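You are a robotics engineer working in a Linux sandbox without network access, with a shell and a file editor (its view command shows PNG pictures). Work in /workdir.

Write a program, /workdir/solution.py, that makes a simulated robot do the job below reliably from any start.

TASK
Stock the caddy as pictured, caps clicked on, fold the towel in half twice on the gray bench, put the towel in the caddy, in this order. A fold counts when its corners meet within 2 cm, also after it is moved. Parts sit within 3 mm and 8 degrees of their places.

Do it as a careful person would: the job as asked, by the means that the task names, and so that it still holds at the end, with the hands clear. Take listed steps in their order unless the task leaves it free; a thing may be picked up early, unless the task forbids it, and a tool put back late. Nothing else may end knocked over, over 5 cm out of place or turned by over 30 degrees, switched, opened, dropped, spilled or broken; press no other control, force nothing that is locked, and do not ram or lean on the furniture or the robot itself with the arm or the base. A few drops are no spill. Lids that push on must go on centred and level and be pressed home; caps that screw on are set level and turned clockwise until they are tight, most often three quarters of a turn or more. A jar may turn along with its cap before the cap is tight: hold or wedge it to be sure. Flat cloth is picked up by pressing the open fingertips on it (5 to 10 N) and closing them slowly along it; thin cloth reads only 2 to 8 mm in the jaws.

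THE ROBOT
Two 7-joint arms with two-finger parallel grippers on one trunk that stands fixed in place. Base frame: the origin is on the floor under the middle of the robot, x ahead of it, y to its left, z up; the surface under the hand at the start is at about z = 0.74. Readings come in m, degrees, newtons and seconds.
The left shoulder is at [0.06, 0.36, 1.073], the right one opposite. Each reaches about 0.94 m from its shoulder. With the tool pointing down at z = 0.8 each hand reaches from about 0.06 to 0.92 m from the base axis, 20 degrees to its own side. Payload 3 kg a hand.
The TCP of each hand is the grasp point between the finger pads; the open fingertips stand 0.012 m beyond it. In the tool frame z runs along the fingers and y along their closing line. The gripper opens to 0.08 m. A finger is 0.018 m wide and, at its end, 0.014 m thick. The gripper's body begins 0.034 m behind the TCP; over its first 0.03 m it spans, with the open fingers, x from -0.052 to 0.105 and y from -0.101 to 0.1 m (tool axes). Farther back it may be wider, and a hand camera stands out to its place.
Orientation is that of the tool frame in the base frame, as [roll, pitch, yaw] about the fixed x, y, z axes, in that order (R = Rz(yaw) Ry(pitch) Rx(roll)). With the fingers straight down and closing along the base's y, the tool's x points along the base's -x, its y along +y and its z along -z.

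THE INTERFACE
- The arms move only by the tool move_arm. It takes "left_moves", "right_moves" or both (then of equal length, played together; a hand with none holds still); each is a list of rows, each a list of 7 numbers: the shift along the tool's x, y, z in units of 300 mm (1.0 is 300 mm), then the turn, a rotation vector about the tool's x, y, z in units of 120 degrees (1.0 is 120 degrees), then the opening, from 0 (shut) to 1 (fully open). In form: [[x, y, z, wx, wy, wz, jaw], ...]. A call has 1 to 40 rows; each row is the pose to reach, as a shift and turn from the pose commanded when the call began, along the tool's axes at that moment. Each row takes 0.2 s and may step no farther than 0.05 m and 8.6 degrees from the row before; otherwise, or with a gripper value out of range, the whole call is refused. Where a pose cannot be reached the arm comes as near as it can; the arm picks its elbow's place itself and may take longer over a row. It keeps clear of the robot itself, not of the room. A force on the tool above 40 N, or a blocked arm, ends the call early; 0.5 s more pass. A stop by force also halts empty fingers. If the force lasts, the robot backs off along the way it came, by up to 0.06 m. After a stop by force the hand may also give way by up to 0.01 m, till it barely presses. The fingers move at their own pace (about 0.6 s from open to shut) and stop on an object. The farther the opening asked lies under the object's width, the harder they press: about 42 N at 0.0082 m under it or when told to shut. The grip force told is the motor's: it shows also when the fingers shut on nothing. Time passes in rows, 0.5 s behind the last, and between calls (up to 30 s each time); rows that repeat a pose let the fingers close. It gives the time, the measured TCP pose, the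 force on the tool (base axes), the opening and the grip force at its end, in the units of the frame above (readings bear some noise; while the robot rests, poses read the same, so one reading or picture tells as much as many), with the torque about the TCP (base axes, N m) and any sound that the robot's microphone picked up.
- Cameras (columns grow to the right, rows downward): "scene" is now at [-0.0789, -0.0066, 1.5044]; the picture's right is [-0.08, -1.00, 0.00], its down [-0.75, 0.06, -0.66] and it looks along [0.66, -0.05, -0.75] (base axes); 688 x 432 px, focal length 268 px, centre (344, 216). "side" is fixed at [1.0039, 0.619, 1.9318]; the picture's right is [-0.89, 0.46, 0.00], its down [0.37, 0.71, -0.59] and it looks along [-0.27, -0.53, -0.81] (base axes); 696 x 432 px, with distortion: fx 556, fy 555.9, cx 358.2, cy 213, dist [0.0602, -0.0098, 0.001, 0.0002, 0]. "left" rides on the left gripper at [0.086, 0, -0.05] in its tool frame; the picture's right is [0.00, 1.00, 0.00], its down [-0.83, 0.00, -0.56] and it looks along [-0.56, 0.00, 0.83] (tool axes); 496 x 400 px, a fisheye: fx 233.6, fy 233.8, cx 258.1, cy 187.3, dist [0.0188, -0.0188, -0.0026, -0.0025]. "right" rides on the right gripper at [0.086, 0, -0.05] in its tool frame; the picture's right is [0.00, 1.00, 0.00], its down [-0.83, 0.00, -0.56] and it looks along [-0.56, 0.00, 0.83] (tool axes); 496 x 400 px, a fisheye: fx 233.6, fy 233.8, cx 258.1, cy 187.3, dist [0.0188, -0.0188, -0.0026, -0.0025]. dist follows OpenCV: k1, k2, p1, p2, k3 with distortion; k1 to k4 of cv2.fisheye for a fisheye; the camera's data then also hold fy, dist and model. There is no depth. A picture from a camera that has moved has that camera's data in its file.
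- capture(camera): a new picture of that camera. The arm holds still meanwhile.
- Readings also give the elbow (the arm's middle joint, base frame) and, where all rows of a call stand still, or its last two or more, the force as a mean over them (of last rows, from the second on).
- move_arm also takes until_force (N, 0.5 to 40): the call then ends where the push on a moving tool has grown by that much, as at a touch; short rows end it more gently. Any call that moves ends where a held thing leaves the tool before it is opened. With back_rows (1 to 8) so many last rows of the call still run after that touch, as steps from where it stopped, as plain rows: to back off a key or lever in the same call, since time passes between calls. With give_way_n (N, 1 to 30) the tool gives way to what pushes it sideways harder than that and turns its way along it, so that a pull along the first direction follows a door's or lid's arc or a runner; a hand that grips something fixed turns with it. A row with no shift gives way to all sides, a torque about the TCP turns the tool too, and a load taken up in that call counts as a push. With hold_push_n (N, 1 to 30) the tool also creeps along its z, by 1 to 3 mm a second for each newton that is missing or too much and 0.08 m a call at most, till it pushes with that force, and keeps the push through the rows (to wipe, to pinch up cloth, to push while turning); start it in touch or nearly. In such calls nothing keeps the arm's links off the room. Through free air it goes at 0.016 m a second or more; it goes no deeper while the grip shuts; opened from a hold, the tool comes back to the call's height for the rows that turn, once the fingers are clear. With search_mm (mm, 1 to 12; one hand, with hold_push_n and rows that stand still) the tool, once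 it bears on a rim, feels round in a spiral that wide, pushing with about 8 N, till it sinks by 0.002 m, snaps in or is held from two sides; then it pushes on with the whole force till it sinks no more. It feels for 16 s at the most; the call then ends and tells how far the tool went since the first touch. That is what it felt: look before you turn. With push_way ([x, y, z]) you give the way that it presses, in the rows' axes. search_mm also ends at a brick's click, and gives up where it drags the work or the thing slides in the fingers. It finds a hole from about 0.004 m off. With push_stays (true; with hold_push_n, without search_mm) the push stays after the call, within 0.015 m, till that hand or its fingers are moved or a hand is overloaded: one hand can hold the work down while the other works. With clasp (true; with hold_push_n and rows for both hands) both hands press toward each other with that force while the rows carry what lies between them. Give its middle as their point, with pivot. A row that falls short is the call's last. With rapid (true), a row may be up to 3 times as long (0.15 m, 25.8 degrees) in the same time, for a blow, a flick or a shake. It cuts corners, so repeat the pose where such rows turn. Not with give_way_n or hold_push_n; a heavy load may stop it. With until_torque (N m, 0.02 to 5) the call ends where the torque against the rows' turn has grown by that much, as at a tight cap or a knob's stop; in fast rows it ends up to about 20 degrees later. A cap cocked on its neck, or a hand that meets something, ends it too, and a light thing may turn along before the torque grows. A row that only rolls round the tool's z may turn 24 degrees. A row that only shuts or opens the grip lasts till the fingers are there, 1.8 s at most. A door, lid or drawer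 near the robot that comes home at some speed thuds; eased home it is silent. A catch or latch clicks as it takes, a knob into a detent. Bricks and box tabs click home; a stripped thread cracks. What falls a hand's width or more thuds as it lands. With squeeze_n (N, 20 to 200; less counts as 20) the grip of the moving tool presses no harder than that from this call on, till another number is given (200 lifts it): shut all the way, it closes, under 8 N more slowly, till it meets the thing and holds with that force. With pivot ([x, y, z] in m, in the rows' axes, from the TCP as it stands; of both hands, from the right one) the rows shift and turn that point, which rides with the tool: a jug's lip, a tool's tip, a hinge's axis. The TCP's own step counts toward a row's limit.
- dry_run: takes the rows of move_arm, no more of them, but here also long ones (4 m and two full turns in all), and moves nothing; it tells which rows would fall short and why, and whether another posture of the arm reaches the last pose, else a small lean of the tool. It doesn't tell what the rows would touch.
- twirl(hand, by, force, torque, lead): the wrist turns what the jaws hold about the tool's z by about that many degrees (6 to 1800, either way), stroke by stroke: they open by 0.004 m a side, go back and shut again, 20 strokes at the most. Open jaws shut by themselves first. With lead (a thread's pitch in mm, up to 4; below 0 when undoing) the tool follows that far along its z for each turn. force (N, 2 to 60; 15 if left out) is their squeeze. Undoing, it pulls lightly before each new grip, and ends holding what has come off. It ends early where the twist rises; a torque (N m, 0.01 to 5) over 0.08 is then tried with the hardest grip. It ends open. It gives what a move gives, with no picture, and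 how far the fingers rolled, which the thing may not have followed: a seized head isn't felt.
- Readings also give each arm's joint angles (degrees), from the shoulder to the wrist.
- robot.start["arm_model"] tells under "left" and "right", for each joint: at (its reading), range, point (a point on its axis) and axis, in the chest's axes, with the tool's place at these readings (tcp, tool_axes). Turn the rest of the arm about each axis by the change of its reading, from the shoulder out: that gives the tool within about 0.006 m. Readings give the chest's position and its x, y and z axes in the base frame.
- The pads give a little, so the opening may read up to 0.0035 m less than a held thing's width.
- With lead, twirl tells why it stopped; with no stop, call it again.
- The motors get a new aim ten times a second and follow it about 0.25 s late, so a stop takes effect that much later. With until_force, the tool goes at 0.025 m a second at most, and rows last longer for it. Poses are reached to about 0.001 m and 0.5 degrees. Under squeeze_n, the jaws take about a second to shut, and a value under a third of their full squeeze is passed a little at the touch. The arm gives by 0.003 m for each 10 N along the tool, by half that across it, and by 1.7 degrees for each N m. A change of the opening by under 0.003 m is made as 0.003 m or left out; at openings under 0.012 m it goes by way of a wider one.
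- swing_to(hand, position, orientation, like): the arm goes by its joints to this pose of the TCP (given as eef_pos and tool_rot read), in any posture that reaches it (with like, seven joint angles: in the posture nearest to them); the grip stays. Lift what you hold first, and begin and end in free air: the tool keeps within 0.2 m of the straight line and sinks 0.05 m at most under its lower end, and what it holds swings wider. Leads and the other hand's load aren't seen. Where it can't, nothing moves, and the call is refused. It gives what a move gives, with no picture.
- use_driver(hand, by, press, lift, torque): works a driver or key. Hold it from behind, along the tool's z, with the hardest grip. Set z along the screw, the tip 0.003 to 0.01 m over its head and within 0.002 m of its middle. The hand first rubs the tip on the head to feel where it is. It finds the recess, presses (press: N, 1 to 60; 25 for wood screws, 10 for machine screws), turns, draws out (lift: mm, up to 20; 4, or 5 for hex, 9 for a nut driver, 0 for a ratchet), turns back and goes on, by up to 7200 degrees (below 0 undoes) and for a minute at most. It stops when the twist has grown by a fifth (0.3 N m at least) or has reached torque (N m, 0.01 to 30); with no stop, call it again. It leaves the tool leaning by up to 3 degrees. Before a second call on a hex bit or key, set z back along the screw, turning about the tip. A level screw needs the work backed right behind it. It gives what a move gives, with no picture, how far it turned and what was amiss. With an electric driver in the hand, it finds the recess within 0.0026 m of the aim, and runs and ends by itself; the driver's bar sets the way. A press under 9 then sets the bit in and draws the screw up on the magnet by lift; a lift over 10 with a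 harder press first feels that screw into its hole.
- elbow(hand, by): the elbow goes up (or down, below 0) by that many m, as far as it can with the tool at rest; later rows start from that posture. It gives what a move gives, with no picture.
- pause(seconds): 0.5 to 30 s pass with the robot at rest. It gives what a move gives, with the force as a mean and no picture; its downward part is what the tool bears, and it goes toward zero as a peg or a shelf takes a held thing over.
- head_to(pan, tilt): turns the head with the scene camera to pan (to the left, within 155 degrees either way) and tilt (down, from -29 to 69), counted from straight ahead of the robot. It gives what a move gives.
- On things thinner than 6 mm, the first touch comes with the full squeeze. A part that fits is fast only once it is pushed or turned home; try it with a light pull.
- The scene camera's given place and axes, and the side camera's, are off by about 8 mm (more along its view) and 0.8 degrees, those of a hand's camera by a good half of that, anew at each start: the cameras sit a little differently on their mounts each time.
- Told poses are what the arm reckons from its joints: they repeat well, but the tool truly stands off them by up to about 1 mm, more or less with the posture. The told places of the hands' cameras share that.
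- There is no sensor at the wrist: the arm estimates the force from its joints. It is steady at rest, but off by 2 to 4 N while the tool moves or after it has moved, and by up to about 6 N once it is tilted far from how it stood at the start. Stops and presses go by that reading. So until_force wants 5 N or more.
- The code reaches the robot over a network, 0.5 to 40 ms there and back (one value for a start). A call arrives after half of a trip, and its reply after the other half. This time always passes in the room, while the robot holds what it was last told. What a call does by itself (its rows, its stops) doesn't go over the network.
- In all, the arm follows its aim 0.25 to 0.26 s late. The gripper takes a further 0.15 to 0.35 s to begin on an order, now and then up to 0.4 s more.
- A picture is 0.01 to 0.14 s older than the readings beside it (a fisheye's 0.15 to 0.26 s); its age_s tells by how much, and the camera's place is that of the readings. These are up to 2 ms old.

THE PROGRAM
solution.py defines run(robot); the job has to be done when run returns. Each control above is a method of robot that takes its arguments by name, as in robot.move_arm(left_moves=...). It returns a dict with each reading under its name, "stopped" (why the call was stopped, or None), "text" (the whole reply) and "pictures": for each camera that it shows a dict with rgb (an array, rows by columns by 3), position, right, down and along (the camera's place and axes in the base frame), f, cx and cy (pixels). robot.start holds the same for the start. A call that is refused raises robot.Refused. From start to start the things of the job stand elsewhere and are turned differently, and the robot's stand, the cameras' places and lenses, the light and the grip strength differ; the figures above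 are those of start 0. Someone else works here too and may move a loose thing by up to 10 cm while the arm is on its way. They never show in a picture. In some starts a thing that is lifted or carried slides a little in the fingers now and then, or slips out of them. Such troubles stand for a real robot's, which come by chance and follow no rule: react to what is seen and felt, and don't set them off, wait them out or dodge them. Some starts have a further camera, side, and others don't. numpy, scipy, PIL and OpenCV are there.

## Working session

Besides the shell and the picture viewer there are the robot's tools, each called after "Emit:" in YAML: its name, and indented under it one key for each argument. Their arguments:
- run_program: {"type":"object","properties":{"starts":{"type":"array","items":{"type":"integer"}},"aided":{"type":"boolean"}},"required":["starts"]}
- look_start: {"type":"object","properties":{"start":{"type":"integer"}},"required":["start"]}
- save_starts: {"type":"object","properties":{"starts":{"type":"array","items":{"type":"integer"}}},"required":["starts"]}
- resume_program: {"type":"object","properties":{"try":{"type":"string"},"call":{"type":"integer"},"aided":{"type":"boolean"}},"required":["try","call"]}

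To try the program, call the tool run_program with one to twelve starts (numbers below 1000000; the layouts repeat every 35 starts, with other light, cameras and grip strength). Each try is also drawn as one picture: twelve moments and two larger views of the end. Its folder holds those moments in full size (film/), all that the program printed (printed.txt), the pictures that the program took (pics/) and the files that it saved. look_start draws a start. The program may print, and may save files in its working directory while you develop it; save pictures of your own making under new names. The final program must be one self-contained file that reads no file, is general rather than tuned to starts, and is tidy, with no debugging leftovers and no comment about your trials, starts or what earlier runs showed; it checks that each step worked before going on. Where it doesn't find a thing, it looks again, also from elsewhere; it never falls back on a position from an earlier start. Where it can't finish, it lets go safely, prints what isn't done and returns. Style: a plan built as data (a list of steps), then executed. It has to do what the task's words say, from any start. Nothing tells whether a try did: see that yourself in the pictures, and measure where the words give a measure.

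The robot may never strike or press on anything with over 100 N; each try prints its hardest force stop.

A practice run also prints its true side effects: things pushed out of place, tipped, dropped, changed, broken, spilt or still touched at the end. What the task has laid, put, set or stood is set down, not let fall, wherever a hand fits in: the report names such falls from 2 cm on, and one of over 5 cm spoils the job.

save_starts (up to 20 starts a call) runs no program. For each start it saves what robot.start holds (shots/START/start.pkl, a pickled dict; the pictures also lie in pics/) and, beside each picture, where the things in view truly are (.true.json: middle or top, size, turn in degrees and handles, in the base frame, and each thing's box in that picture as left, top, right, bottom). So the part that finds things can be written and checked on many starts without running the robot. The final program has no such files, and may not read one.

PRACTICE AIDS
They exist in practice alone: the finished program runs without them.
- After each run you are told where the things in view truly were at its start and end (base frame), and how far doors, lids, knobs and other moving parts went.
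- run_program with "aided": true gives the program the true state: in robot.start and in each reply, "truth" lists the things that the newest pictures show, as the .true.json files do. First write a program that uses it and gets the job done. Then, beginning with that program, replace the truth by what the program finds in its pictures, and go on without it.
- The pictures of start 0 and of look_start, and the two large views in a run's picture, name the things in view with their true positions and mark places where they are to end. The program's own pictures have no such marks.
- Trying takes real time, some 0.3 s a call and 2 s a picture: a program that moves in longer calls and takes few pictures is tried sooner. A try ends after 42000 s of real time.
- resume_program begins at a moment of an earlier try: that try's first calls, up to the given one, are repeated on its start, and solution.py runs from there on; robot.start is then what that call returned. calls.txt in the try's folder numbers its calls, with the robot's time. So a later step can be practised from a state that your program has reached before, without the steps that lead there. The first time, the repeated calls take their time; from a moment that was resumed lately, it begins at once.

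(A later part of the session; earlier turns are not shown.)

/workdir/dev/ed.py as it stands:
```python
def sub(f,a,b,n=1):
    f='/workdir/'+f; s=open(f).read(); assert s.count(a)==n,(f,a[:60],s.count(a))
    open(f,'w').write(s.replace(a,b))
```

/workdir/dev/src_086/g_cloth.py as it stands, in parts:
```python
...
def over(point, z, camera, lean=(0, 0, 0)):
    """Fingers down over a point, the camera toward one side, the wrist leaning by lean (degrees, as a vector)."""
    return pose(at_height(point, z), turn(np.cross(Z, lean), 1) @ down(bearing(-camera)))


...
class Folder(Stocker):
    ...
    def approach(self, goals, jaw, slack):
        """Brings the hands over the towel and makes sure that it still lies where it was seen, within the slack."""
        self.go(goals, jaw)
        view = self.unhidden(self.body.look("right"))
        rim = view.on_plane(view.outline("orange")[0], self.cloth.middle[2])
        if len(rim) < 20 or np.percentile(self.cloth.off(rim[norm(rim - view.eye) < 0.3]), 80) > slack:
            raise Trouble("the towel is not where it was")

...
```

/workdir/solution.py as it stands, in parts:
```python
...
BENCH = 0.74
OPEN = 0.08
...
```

```bash
cd /workdir; ls runs | tail -5; cat runs/087_start1250/log.txt | head -60; grep -n "def draw_in" -A75 src/g_cloth.py
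```

```text
086_start1250
086_start1251
086_start1252
086_start1253
087_start1250
#6 t625   towel [166.7, 165.3, 159.4, 167.2] misfit 13 dir -138 -4,0
0.08 415 [5.7, 6.9, 37.3, 47.9]
0.11 329 [3.9, 5.2, 6.2, 6.8]
0.14 330 [3.6, 4.6, 5.8, 6.4]
0.17 197 [3.9, 5.1, 6.0, 6.4]
R 1250
END calls 19 cpu 1 MB 153
362:    def draw_in(self):
363-        """Draws the folded towel by its closed corner over the caddy's rim; each new try takes more of the corner."""
364-        body, rim = self.body, self.cloth.rim
365-        bay, ahead, inward = self.bay()
366-        if norm((self.cloth.middle - bay)[:2]) < 0.05:
367-            return
368-        depth = (rim - bay) @ inward
369-        chord = (rim[abs(depth - depth.max() + 0.02) < 0.004] - bay) @ ahead
370-        line = bay + ahead * (chord.min() + chord.max()) / 2
371-        grip = line + (np.sort(depth)[-3] - next(self.bites)) * inward
372-        self.approach({"right": over(grip, BENCH + 0.08, inward)}, OPEN, 0.04)
373-        self.run([{"right": over(grip, BENCH + 0.035, inward)}], 0.02)
374-        self.touch_down("right")
375-        jaws = [*np.linspace(OPEN, 0.012, 8), 0, 0, 0, 0]
376-        body.play({"right": [shifted(body.tcp("right"), 0.0008 * Z)] * len(jaws)}, jaws, squeeze_n=200)
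377-        self.check_pinch(["right"], ONE_LAYER)
378-        self.note_('grip')
379-        last = bay + 0.08 * inward + 0.04 * ahead
380-        path = [(grip + 0.015 * inward, 0.795, 0), (line - 0.03 * inward, 0.795, 10),
381-                (0.4 * (line - 0.03 * inward) + 0.6 * last, 0.795, 20)]
382-        path = [stage for stage in path if (stage[0] - grip) @ inward > 0] + [(last, 0.772, 20)]
383-        self.run([{"right": over(point, z, turn(Z, yaw) @ inward, 15 * turn(Z, yaw) @ inward)}
384-                  for point, z, yaw in path], 0.012)
385-        self.note_('in')
386-        body.move({"right": body.tcp("right")}, jaw=0.06, rows=4)
387-        body.move({"right": over(last, 0.86, turn(Z, 20) @ inward)}, step=0.015)
388-        self.expect(bay, turn(Z, 20) @ self.cloth.along)
389-        self.see_towel(0.014)
390-        self.note_('rel')
391-        if norm((self.cloth.middle - bay)[:2]) > 0.05:
392-            raise Trouble("the towel has not come along")
393-
394-    def square_up(self):
395-        """Turns and slides the towel till it lies flat within the bay."""
396-        bay, ahead, _ = self.bay()
397-        self.slide_packet(bay, wrap(bearing(ahead) - bearing(self.cloth.along) - 15, 90) + 15)
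398-        self.see_towel(0.012)
399-        self.note_('END')
400-        if not (self.cloth.fits(PACKET) and self.in_bay()):
401-            raise Trouble("the towel does not lie folded in the bay")
402-
403-    def free_hands(self):
404-        """Lays down any cloth in the fingers, too."""
405-        body = self.body
406-        hands = [hand for hand in HANDS if self.cloth is not None and body.jaw[hand] < 0.01]
407-        if hands:
408-            body.shift(hands, Z * min(BENCH + 0.04 - min(body.tcp(hand)[2, 3] for hand in hands), 0), step=0.01)
409-            body.shift(hands, np.zeros(3), jaw=0.058, rows=4)
410-        super().free_hands()
411-
412-    def look_again(self):
413-        if self.cloth is None:
414-            super().look_again()
415-        else:
416-            self.see_towel(0.005)
417-
418-    def note_(self, tag):
419-        pass
```

```bash
cd /workdir; cat src/g_cloth.py | sed -n 1,362p
```

```text
# ---------------------------------------------------------------- the towel

SHEET, STRIP, PACKET = (0.342, 0.342), (0.346, 0.166), (0.172, 0.168)
HOLD = 0.136
ONE_LAYER, TWO_LAYERS = 0.0012, 0.003


class Outline:
    """The towel from above; its corners are the near right, far right, far left and near left one along a way."""

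    def __init__(self, rim, way):
        angle = cv2.minAreaRect(rim[:, :2].astype(np.float32))[2]
        along = heading(bearing(way) + wrap(angle - bearing(way), 90))
        diagonals = [a * along + b * right_of(along) for a, b in ((-1, 1), (1, 1), (1, -1), (-1, -1))]
        self.rim, self.along = rim, along
        self.corners = np.array([rim[np.argsort(rim @ diagonal)[-3:]].mean(0) for diagonal in diagonals])
        self.middle = self.corners.mean(0)
        self.sides = np.roll(self.corners, -1, 0) - self.corners
        self.spine = level(self.sides[1] - self.sides[3])

    def off(self, points):
        """How far each point lies from the outline's straight sides."""
        return abs(np.max([(points - corner) @ right_of(unit(side))
                           for corner, side in zip(self.corners, self.sides)], 0))

    def misfit(self, size):
        """How far the towel is from a rectangle of that length and width."""
        return max(abs(norm(self.sides) - np.tile(size, 2)).max(), np.percentile(self.off(self.rim), 98))

    def fits(self, size):
        return self.misfit(size) < 0.028


def over(point, z, camera, lean=(0, 0, 0)):
    """Fingers down over a point, the camera toward one side, the wrist leaning by lean (degrees, as a vector)."""
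    return pose(at_height(point, z), turn(np.cross(Z, lean), 1) @ down(bearing(-camera)))


def right_of(way):
    return np.cross(way, Z)


def by_hand(pairs):
    return {hand: [pair[hand] for pair in pairs] for hand in pairs[0]}


def on_spine(middle, z, along, lean=0):
    """Both hands on the line of the first fold, the left one ahead, their wrists leaning to its left."""
    return {hand: over(middle + SIDE[hand] * HOLD * along, z, SIDE[hand] * along, -lean * right_of(along))
            for hand in HANDS}


def swinging(sheet, middle, along, share):
    """The hands on their way with the hanging towel, from over where it lay to where laying begins."""
    way = heading(bearing(sheet.spine) + share * (bearing(along) - bearing(sheet.spine)))
    point = sheet.middle + share * (middle + 0.129 * right_of(along) - sheet.middle)
    return on_spine(point, 0.935 - 0.01 * share, way, 35 * share ** 2)


def laying(middle, along, share):
    """The hands on their way as they draw the hanging towel out into a strip with that middle."""
    sunk = min(share / 0.81, 1)
    height = 0.925 - 0.15 * sunk + 0.07 * max(share - 1, 0)
    return on_spine(middle + (0.129 - 0.19 * share) * right_of(along), height, along, 35 - 20 * sunk)


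def across_strip(edge, z, along, lean=0, apart=0.0, left_higher=0.0):
    """Both hands across the strip from a point of its open edge, their wrists leaning along it."""
    out = right_of(along)
    return {"right": over(edge - (0.024 - apart) * out, z, out, lean * along),
            "left": over(edge - (0.121 + apart) * out - 0.0075 * along, z + left_higher, -out, lean * along - 18 * out)}


def second_fold(near, far):
    """The hands' poses, stage by stage, for laying the strip's open far corner on the near one."""
    along = level(far - near)
    start, end = far - 0.047 * along, near + 0.054 * along + 0.007 * right_of(along)
    return {
        "hover": [across_strip(far - 0.05 * along, 0.9, along, 3, apart=0.05)],
        "descend": [across_strip(far - 0.0195 * along, z, along, 3, apart) for z, apart in ((0.84, 0.015), (0.77, 0))],
        "carry": [across_strip(start + (end - start) * (1 - np.cos(np.pi * s)) / 2,
                               0.755 + 0.017 * s + 0.35 * norm(end - start) * np.sin(np.pi * s), along, -10 * s)
                  for s in np.linspace(0, 1, 17)[1:]],
        "open": [across_strip(end - 0.025 * s * along, 0.772, along, 10 * s - 10) for s in np.linspace(0, 1, 7)],
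        "sweep": [across_strip(end - (0.025 + 0.05 * s) * along, 0.772 - 0.008 * min(2 * s, 1), along,
                               left_higher=0.01 * min(2 * s, 1)) for s in np.linspace(0, 1, 8)[1:]],
        "leave": [across_strip(end + ahead * along, z, along, apart=apart)
                  for ahead, z, apart in ((-0.075, 0.78, 0), (-0.04, 0.8, 0), (0.03, 0.84, 0.01), (0.12, 0.9, 0.05))]}


class Folder(Stocker):
    """Folds the towel and lays it in the caddy."""

    def __init__(self, robot):
        super().__init__(robot)
        self.cloth = None
        self.bites = itertools.count(0.012, 0.007)

    def see_towel(self, height=0.002):
        """Takes the towel's outline from two sides, at about that height over the bench."""
        near, way = (self.scene.middle, X) if self.cloth is None else (self.cloth.middle, self.cloth.along)
        for yaws in (45, 135), (0, 90, 170):
            views = [self.unhidden(self.look_at("right", at_height(near, BENCH), yaw, 22, 0.3)) for yaw in yaws]
            rim = np.vstack([view.on_plane(view.outline("orange")[0], BENCH + height) for view in views])
            if len(rim) > 200:
                self.cloth = Outline(rim, way)
                if norm((self.cloth.middle - near)[:2]) < 0.05:
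                    return self.cloth
                near = self.cloth.middle
        raise Trouble("the towel is not in sight")

    def expect(self, middle, along):
        self.cloth.middle, self.cloth.along = middle, along

    def approach(self, goals, jaw, slack):
        """Brings the hands over the towel and makes sure that it still lies where it was seen, within the slack."""
        self.go(goals, jaw)
        view = self.unhidden(self.body.look("right"))
        rim = view.on_plane(view.outline("orange")[0], self.cloth.middle[2])
        if len(rim) < 20 or np.percentile(self.cloth.off(rim[norm(rim - view.eye) < 0.3]), 80) > slack:
            raise Trouble("the towel is not where it was")

    def run(self, pairs, step):
        """Takes the hands through the poses; where an arm falls a little short, they go on with the next."""
        while pairs:
            stopped = self.body.move(by_hand(pairs), step=step)
            gaps = [max(norm((self.body.tcp(hand) - goal)[:3, 3]) for hand, goal in pair.items()) for pair in pairs]
            if stopped or min(gaps) > 0.035:
                raise Trouble(stopped or "the hands fall short")
            pairs = pairs[np.argmin(gaps) + 1:]

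    def touch_down(self, hand):
        """Lowers the fingertips onto the towel; a touch that is felt too high up has to be felt again."""
        for _ in range(4):
            tool = self.body.tcp(hand)
            if not self.body.move({hand: shifted(tool, (BENCH + 0.002 - tool[2, 3]) * Z)}, step=0.002, until_force=5):
                break
            tip = self.body.tcp(hand)[:3, 3]
            if tip[2] - self.scene.ground(tip) < 0.0195 or tool[2, 3] - tip[2] < 0.002:
                return
        raise Trouble(f"the {hand} hand does not feel the towel")

    def pinch(self, force, drift=np.zeros(3)):
        """Shuts both hands slowly along the cloth; with a drift, one finger stays put and the other comes that way."""
        body = self.body
        opening = body.jaw["left"]
        jaws = [*np.linspace(opening, 0.012, 12)[1:], 0, 0, 0, 0]
        ways = [drift * (opening - max(jaw, 0.003)) / 2 for jaw in [opening] + jaws[:-1]]
        paths = {hand: [shifted(body.tcp(hand), way) for way in ways] for hand in HANDS}
        if body.play(paths, jaws, hold_push_n=force, squeeze_n=200):
            body.move({hand: pose(at_height(path[-1][:3, 3], body.tcp(hand)[2, 3]), path[-1][:3, :3])
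                       for hand, path in paths.items()}, jaw=0, rows=4, hold_push_n=force)

    def check_pinch(self, hands, least):
        if min(self.body.width(hand) for hand in hands) < least:
            raise Trouble("the towel is not in the grip")

    def press(self, hand, tool, force, jaw, rows):
        """Presses the fingertips on the towel, straight under the tool's pose."""
        self.make_way(hand)
        self.go({hand: tool}, jaw)
        self.touch_down(hand)
        self.body.move({hand: self.body.tcp(hand)}, rows=rows, hold_push_n=force)

    def slide(self, start, goal, angle, jaw, stances):
        """Slides the towel under the fingertips from a point to the goal, and turns it by the angle.

        Each stance is a hand, and by how many degrees its wrist may lean toward the shoulder."""
        body, scene, options = self.body, self.scene, []
        for hand, lean in stances:
            inward = level(body.arms[hand].base - start)
            paths = np.array([[over(start + (goal - start) * s, BENCH + 0.018, heading(yaw + angle * s), lean * inward)
                               for s in np.linspace(0, 1, 5)] for yaw in range(0, 360, 10)])
            room, q = scene.room(hand, paths.reshape(-1, 4, 4))
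            roll = body.arms[hand].roll(q).reshape(-1, 5)
            gap = gap_to(hand_parts(0, OPEN)[3:], paths.reshape(-1, 4, 4), scene.obstacles())
            ease = (np.clip(room, None, np.minimum(1500 * gap, 25)).reshape(-1, 5).min(1) - abs(roll).max(1) / 10
                    - 100 * (abs(np.diff(roll)).max(1) > 120) - lean / 2)
            options.append((ease.max(), hand, paths[ease.argmax()]))
        _, hand, path = max(options, key=lambda option: option[0])
        self.press(hand, shifted(path[0], 0.03 * Z), 5.5, jaw, 3)
        path[:, 2, 3] = body.tcp(hand)[2, 3]
        body.move({hand: path[1:]}, rows=max(3, abs(angle) / 20), step=0.01, hold_push_n=5.5)
        body.shift([hand], 0.07 * Z, step=0.015)

    def slide_packet(self, goal, angle):
        self.slide(self.cloth.middle, goal, angle, OPEN, [("right", 0)])
        self.expect(goal, turn(Z, angle) @ self.cloth.along)

    def spread(self):
        """Draws the towel out by its corners till it lies flat, about where it lay at first."""
        diagonals = np.array([(-1, -1, 0), (1, -1, 0), (1, 1, 0), (-1, 1, 0)])
        for slack in np.linspace(0.007, 0.018, 9):
            sheet = self.see_towel()
            ways = (self.scene.middle + diagonals * SHEET[0] / 2 - sheet.corners) * (1, 1, 0)
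            flat = norm(sheet.sides).min() > SHEET[0] - slack and sheet.misfit(SHEET) < 0.009 + slack
            if flat and norm(ways).max() < 0.05 and ways[:, 0].max() < 0.03:
                return sheet
            corner = np.argmax(np.sum(ways * diagonals, 1))
            start = sheet.corners[corner] + 0.045 * level(sheet.middle - sheet.corners[corner])
            self.slide(start, start + ways[corner] + 0.003 * diagonals[corner], 0, 0, itertools.product(HANDS, (0, 20)))
        raise Trouble("the towel does not lie flat")

    def strip_place(self):
        """Where the strip is best laid, and along which way, for both folds to be in reach and clear of everything."""
        scene, sheet = self.scene, self.cloth
        options = [(scene.middle + (x, y, 0), heading(angle)) for angle in range(-5, 36, 5)
                   for x in np.arange(-0.07, 0.041, 0.01) for y in np.arange(0, 0.121, 0.02)]
        points = scene.obstacles()
        feet, tall = spatial.cKDTree(points[:, :2]), points[:, 2] > BOARD_TOP + 0.002

        def first_fold(middle, along):
            return [swinging(sheet, middle, along, share) for share in (0.75, 1)] + [laying(middle, along, 1.15)]

        def can_fold_again(edge, along):
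            stages = second_fold(edge - 0.175 * along, edge + 0.175 * along)
            way = stages["hover"] + stages["descend"] + stages["carry"] + stages["sweep"][-1:]
            return self.body.could_follow(by_hand(way))

        pairs, costs = [], []
        for middle, along in options:
            out = right_of(along)
            pairs += first_fold(middle, along) + [
                across_strip(middle + 0.083 * out + ahead * along, z, along, lean)
                for ahead, z, lean in ((0.157, 0.757, 3), (0.12, 0.758, 0), (-0.12, 0.772, -10), (-0.195, 0.764, 0))]
            swept = middle + 0.02 * out + subdivided(rectangle(0.35, 0.21), 0.01) @ [along, out]
            closed, opened = (scene.middle[0] - 0.212 - (middle - 0.172 * along + side * out)[0]
                              for side in (-0.083, 0.083))
            cramp = ramp(norm((pairs[-1]["right"][:3, 3] - scene.arms["right"].base)[:2]), 0.3, 0.22)
            costs.append(5 * ramp(feet.query(swept[:, :2])[0].min(), 0.03, 0.005) ** 2 + (max(closed, 0) / 0.035) ** 2
                         + 8 * ramp(opened, -0.015, 0.015) ** 2 + cramp + abs(bearing(along) - 5) / 40)
        for hand, tools in by_hand(pairs).items():
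            tools = np.array(tools)
            gaps = [gap_to(hand_parts(0, 0.075), tools, points[part]) for part in (tall, ~tall)]
            room, behind, gap, low_gap = np.reshape([scene.room(hand, tools)[0], scene.leaflet_room(tools), *gaps],
                                                    (4, len(options), -1)).min(2)
            costs = costs + (2 * ramp(room, 20, 0) ** 2 + np.maximum(-room, 0) / 5 + 10 * ramp(gap, 0.025, 0) ** 2
                             + 5 * ramp(low_gap, 0.01, 0.004) + np.maximum(0.012 - behind, 0) * 500)
        taking = [on_spine(sheet.middle, BENCH + 0.015, sheet.spine)]
        for errors in [0.014 * heading(angle) for angle in range(225, 585, 90)] + [0], [0]:
            for middle, along in (options[i] for i in np.argsort(costs)[:60]):
                if (all(can_fold_again(middle + 0.083 * right_of(along) + error, along) for error in errors)
                        and self.body.could_follow(by_hand(taking + first_fold(middle, along)))):
                    return middle, along
        return options[np.argmin(costs)]

    def fold_once(self):
        """Lifts the towel by its middle line, so that it hangs in half, and draws it out into a strip."""
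        if self.cloth is not None and self.cloth.fits(STRIP):
            return
        sheet = self.spread()
        for hand in HANDS:
            self.park(hand, twist=5)
        middle, along = self.strip_place()
        self.approach(on_spine(sheet.middle, BENCH + 0.1, sheet.spine), 0.045, 0.015)
        self.run([on_spine(sheet.middle, BENCH + 0.022, sheet.spine)], 0.02)
        for hand in HANDS:
            self.touch_down(hand)
        self.pinch(6)
        self.check_pinch(HANDS, ONE_LAYER)
        self.run([swinging(sheet, middle, along, 0)], 0.02)
        self.check_pinch(HANDS, ONE_LAYER)
        self.run([swinging(sheet, middle, along, s) for s in np.linspace(0, 1, 9)[1:]], 0.02)
        self.expect(middle, along)
        self.run([laying(middle, along, s) for s in np.linspace(0, 1, 13)[1:]], 0.025)
        self.body.play(by_hand([laying(middle, along, s) for s in np.linspace(1, 1.16, 7)[1:]]),
                       np.linspace(0, OPEN, 7)[1:])
        self.run([on_spine(middle - 0.1 * right_of(along), 0.855, along)], 0.02)
        if not self.see_towel(0.004).fits(STRIP):
            raise Trouble("the towel is not folded in half")

    def creep(self, corner, along):
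        """How far the strip's end by this corner has moved along since the outline was taken."""
        view, ends = self.body.look("right"), []
        for rim in self.cloth.rim, view.on_plane(view.outline("orange")[0], self.cloth.middle[2]):
            ahead, inward = (rim - corner) @ along, (corner - rim) @ right_of(along)
            ends.append(ahead[(abs(ahead) < 0.03) & (abs(inward - 0.02) < 0.015)])
        return np.median(ends[1]) - np.median(ends[0]) if min(map(len, ends)) > 5 else 0.0

    def part_arms(self, pairs, along):
        """Lowers the right elbow, which takes it outward, while the poses would leave little room between the arms."""
        paths = by_hand(pairs)
        trials = [{**paths, "left": [shifted(tool, closer * right_of(along)) for tool in paths["left"]]}
                  for closer in (0, 0.006, 0.012)]
        for _ in range(2):
            if any("other arm" in self.body.forecast(trial) for trial in trials):
                self.body.reply = self.body.robot.elbow(hand="right", by=-0.03)

    def fold_again(self):
        """Pinches up the strip's far end with both hands and lays it on the near end."""
        body, strip = self.body, self.cloth
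        if strip.fits(PACKET):
            return
        if not strip.fits(STRIP):
            raise Trouble("the towel does not lie folded in half")
        near, far = strip.corners[:2]
        along, stages = level(far - near), second_fold(near, far)
        for hand in HANDS:
            self.park(hand, twist=5)
        self.approach(stages["hover"][0], 0.058, 0.02)
        self.part_arms(stages["descend"] + stages["carry"] + stages["sweep"][-1:], along)
        self.run(stages["descend"], 0.011)
        self.note_('=before')
        for hand in HANDS:
            self.touch_down(hand)
        self.pinch(10, -along)
        self.note_('pinch')
        self.check_pinch(HANDS, TWO_LAYERS)
        self.run(stages["carry"][:10], 0.02)
        near = near + along * self.creep(near, along)
        self.note_('mid')
        stages = second_fold(near, far)
        self.run(stages["carry"][10:], 0.02)
        self.expect(near + 0.085 * (along - right_of(along)), along)
        self.note_('held')
        body.play(by_hand(stages["open"]), [*np.linspace(0, 0.05, 7)[1:], 0.05])
        self.note_('open')
        body.play(by_hand(stages["sweep"]), [0.05] * len(stages["sweep"]))
        self.run(stages["leave"], 0.03)
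        self.note_('swept')
        if not self.see_towel(0.007).fits(PACKET):
            raise Trouble("the towel is not folded in four")

    def smooth(self):
        """Strokes the top layer out toward the open corner, and presses that flat."""
        corner, along = self.cloth.corners[0], self.cloth.along
        out = right_of(along)
        self.make_way("right")
        self.go({"right": over(corner + 0.11 * along - 0.025 * out, BENCH + 0.045, out)}, 0)
        for z in 0.762, 0.7595:
            self.run([{"right": over(corner + ahead * along - 0.025 * out, height, out)}
                      for ahead, height in ((0.11, 0.785), (0.1, z), (0.0, z), (0.0, 0.785))], 0.012)
            self.note_('iron')
        self.press("right", over(corner + 0.01 * along - 0.016 * out, BENCH + 0.045, out), 10, 0, 5)
        self.body.shift(["right"], 0.06 * Z, step=0.02)
        self.see_towel(0.006)
        self.note_('flap')

    def bay(self):
        """The middle of the caddy's bay, and the caddy's way ahead and to the right."""
        ahead = level(self.scene.caddy.place[:3, 0])
        return apply(self.scene.caddy.place, BAY), ahead, right_of(ahead)

    def in_bay(self):
        return np.all(abs(apply(inverse(self.scene.caddy.place), self.cloth.corners) - BAY)[:, :2] < BAY_SIZE / 2)

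    def line_up(self):
        """Slides the folded towel next to the caddy, with its closed corner ahead."""
        bay, _, inward = self.bay()
        for attempt in range(3):
            goal = bay - 0.26 * inward
            angle = 60 - (bearing(self.cloth.corners[2] - self.cloth.middle) - bearing(inward) + 60) % 360
            if norm((self.cloth.middle - goal)[:2]) < 0.02 and abs(angle) < 12:
                return
            self.slide_packet(goal, angle)
            self.see_towel(0.006)
            self.note_('slid')
        raise Trouble("the towel does not slide to the caddy")

    def draw_in(self):
```

```bash
cd /workdir; ls src; cat dev/final.sh; cat dev/full.sh; cat dev/mk2.sh; cat src/h_*.py | head -120
```

```text
a_geom.py
b_camera.py
c_shapes.py
d_motion.py
e_scene.py
f_stock.py
g_cloth.py
h_plan.py
#!/bin/bash
# builds the final solution.py
cd /workdir
python - <<'P'
import glob,re,ast
s=''.join(open(f).read() for f in sorted(glob.glob('src/*.py')))
s=s.replace('\n    def note_(self, tag):\n        pass\n','')
s=re.sub(r"\n *self\.note_\([^\n]*\)",'',s)
assert 'note_' not in s
ast.parse(s); open('solution.py','w').write(s)
print(len(s.split('\n')),'lines; longest',max(map(len,s.split('\n'))))
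P
/workdir/dev/mk2.sh <<'F'
def trial(r): _run(r)
F
#!/bin/bash
# builds solution.py from src + dev harness + stdin (def trial(robot))
cd /workdir; cat src/*.py dev/spy.py > solution.py; cat >> solution.py
cat >> solution.py <<'F'
def run(robot):
    spy=Spy(robot); SPY.append(spy); t=time.process_time()
    try: trial(spy)
    except Exception: log(traceback.format_exc()[-900:])
    log('R',start_no(),*REC); log('END calls',len(spy.calls),'cpu %.0f'%(time.process_time()-t),'MB',__import__('resource').getrusage(0).ru_maxrss//1024); spy.save()
F
python -c "import ast;ast.parse(open('/workdir/solution.py').read())"


# ---------------------------------------------------------------- the job

PLAN = [
    ("find the work", Folder.find_towel),
    ("look the bench over", Folder.survey),
    ("stock the polish bottle", Folder.stock, "polish bottle"),
    ("stock the cleaner bottle", Folder.stock, "cleaner bottle"),
    ("cap the polish bottle", Folder.stock, "first cap", "polish bottle"),
    ("cap the cleaner bottle", Folder.stock, "second cap", "cleaner bottle"),
    ("stock the red block", Folder.stock, "red block"),
    ("stock the blue block", Folder.stock, "blue block"),
    ("fold the towel in half", Folder.fold_once),
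    ("fold it in half again", Folder.fold_again),
    ("find the caddy again", Folder.find_caddy),
    ("slide the towel next to the caddy", Folder.line_up),
    ("stroke it flat", Folder.smooth),
    ("line it up with the caddy", Folder.line_up),
    ("draw it into the caddy", Folder.draw_in),
    ("lay it flat in the bay", Folder.square_up),
]
TRIES = 4


def carry_out(worker, what, step, *arguments):
    """Tries a step, each time after the first with free hands and a new look; tells whether it is done."""
    for attempt in range(TRIES):
        try:
            if attempt:
                worker.free_hands()
                worker.look_again()
            step(worker, *arguments)
            return True
        except (Trouble, worker.body.robot.Refused) as trouble:
            print(f"{what}: {trouble}")
    return False


def run(robot):
    worker = Folder(robot)
    undone = list(itertools.dropwhile(lambda step: carry_out(worker, *step), PLAN))
    worker.free_hands()
    print("Not done: " + ", ".join(step[0] for step in undone) if undone else "Done.")
```

```bash
cd /workdir; python - <<'P'
exec(open('dev/ed.py').read())
sub('src/g_cloth.py','''        grip = line + (np.sort(depth)[-3] - next(self.bites)) * inward
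        self.approach({"right": over(grip, BENCH + 0.08, inward)}, OPEN, 0.04)
''','''        tip = line + np.sort(depth)[-3] * inward
        self.approach({"right": over(tip - 0.012 * inward, BENCH + 0.13, inward)}, OPEN, 0.025)
        grip = tip - next(self.bites) * inward
''',1)
P
dev/final.sh; cp solution.py dev/final_088.py; rm -rf dev/src_088; cp -r src dev/src_088; diff dev/final_086.py solution.py; cat dev/judge.py | head -70
```

```text
2080 lines; longest 120
1993,1994c1993,1995
<         grip = line + (np.sort(depth)[-3] - next(self.bites)) * inward
<         self.approach({"right": over(grip, BENCH + 0.08, inward)}, OPEN, 0.04)
---
>         tip = line + np.sort(depth)[-3] * inward
>         self.approach({"right": over(tip - 0.012 * inward, BENCH + 0.13, inward)}, OPEN, 0.025)
>         grip = tip - next(self.bites) * inward
import numpy as np, itertools
def corners(name,C):
    C=np.array(C)*1000; n=np.linalg.norm
    P=list(itertools.combinations(range(4),2))
    print(name,'all pairs 3D %.1f'%max(n(C[i]-C[k]) for i,k in P),'| fold pairs 3D %.1f'%max(n(C[i]-C[k]) for i,k in((0,1),(1,2),(2,3),(3,0))),
      '| all pairs 2D %.1f'%max(n((C[i]-C[k])[:2]) for i,k in P),'| along,out,z rel c1:',*['(%.0f,%.0f,%.0f)'%(-(C[i]-C[1])[1],-(C[i]-C[1])[0],(C[i]-C[1])[2]) for i in(0,3,2)])
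```

```bash
cd /workdir; ls runs/086_start1247; cat dev/sum.sh; cat dev/brief.sh; cat dev/cl.sh; ls dev
```

```text
calls.txt
film
film.png
pics
printed.txt
solution.py
#!/bin/bash
# compact summary of a batch
for d in $(ls -d /workdir/runs/$1* | sort -t t -k3 -n); do
grep -h "TROUBLE\|Error\|limit at\|out of reach\|blocked\|REFUSED" $d/log.txt | sed 's/move_arm //; s/, approached as far as the arm can//; s/(1 is at the shoulder)//; s/the force on the tool passed its //; s/(the readings are from after the stop)//' | cut -c1-130 | head -${2:-6}
grep -h "^R " $d/log.txt | sed 's/\.0//g; s/, /,/g; s/ grip w[0-9.]* in w[0-9.]*//; s/ \(iron\|held\|open\|swept\|slid\|rel\)\[[^]]*\]//g; s/pinch\[b[-0-9,]* /[/'; done
#!/bin/bash
# short logs: plans, troubles, big errors
for d in /workdir/runs/$1*; do echo "== $(basename $d)"; python3 - $d/log.txt <<'P'
import sys,re
out=[]
for l in open(sys.argv[1]):
    l=l.rstrip(); s=l.strip()
    if s.startswith(('File','^','~','Traceback')) or 'let go' in l or s.endswith('TOUCH;') and 'heard' not in l: continue
    m=re.search(r'e\[([-\d.]+),([-\d.]+),([-\d.]+)\] t(\d+)/(\d+)',l)
    if 'SURVEY' in l:
        bad=[p for p in l.split('SURVEY')[1].split('|') if 'None' in p or (m:=re.search(r'e\[([-\d.]+),([-\d.]+),([-\d.]+)\] t(\d+)/(\d+)',p)) and (max(abs(float(x)) for x in m.groups()[:3])>3 or 'cap' in p and abs(int(m[4])-int(m[5]))>10)]
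        out.append('\n'+l.split(' SURVEY')[0]+' SURVEY '+'|'.join(bad)); continue
    if '  towel [' in l: break
    if ' PLAN ' in l:
        w=l.split(); out.append('['+w[0]+' '+w[3][:3]+' '+w[5][0]+(' LAST' if 'LAST' in l else ' '+w[6][:4]+' '+w[8]+' →'+w[11])+']'); continue
    if m and ('pick' in l or 'grip' in l or 'insert' in l or 'around' in l or 'check_seat' in l or 'follow_caddy' in l):
        big=max(abs(float(x)) for x in m.groups()[:3])>2.2 or ('block' not in l and abs(int(m[4])-int(m[5]))>8) or float((re.search(r' q([\d.]+)',l) or [0,1])[1])<.4 or float((re.search(r' g([\d.]+)',l) or [0,0])[1])>.15
        if not big: continue
    if 'no truth' in l: continue
    if 'LABEL' in l: out.append(s.replace(' true ','/')); continue
    if 'PROBES' in l: out.append('{'+s.split(' ',2)[2]+'}'); continue
    if 'heard: snap' in l: out.append('SNAP'); continue
    out.append('\n  '+s[:190].replace('move_arm ','').replace('the right tool went since the first touch','search').replace(' | stopped in row 1 (right hand): it sank and bears again, or is held from two sides',' sank')+'\n')
print(re.sub(r'\n\s*\n','\n',' '.join(out)).strip())
P
done
#!/bin/bash
for t in "$@"; do grep -h "^R " /workdir/runs/$t*/log.txt | sed 's/ iron\[[^]]*\]//g; s/ slid\[[^]]*\]//g; s/ grip w[0-9.]* in w[0-9.]*//; s/ rel\[[^]]*\]//; s/ swept\[[^]]*\]//; s/\.0\b//g; s/, /,/g; s/ open\[[^]]*\]//; s/mid\[\(b[-0-9,]*\) [^]]*\]/\1/; s/held\[\(b[-0-9,]*\) [^]]*\]/\1/;s/pinch//' | cut -c1-230; done
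a.png
all.py
b.png
bot.pkl
brief.sh
cache.py
caps.pkl
chain.py
cl.sh
cloth.sh
cs.py
ed.py
explore_base.py
final.sh
final_075.py
final_086.py
final_088.py
full.sh
held.pkl
jt.py
judge.py
lab.pkl
lab2.pkl
lablib.py
last_cloth_experiment.py
lastruns.sh
leaf.json
lf.py
lib.py
listing.py
listing2.py
lit.py
litall.py
logs.sh
loose.pkl
mk.sh
mk2.sh
mk_caddy.py
mk_held.py
mk_lab.py
mkcaps.py
mkcaps2.py
mounts.pkl
mounts2.pkl
pics.py
replay.py
sc.py
scenes.pkl
sheet.py
sp.py
sp2.py
spy.py
src_051
src_054
src_059
src_062
src_067
src_074
src_075
src_085
src_086
src_088
stock.sh
sum.sh
t.py
t_a.py
t_aim.py
t_b.py
t_bay.py
t_bot.py
t_bot2.py
t_caddy.py
t_cal.py
t_cal2.py
t_cal3.py
t_cal4.py
t_cap.py
t_capz.py
t_fit.py
t_hand.py
t_held.pkl
t_held.py
t_held2.py
t_ho.py
t_ho2.py
t_kin.py
t_lab.py
t_lab2.py
t_lab3.py
t_label.py
t_lay.py
t_leaf.py
t_map.py
t_meet.py
t_meet2.py
t_meet3.py
t_plan.py
t_plan2.py
t_scan.py
t_side.py
t_strip.py
t_survey.py
tidy1.py
tr.py
tw.py
xbase.py
xcloth.py
xcore.py
xres.py
xshow.py
xtop.py
xzoom.py
```

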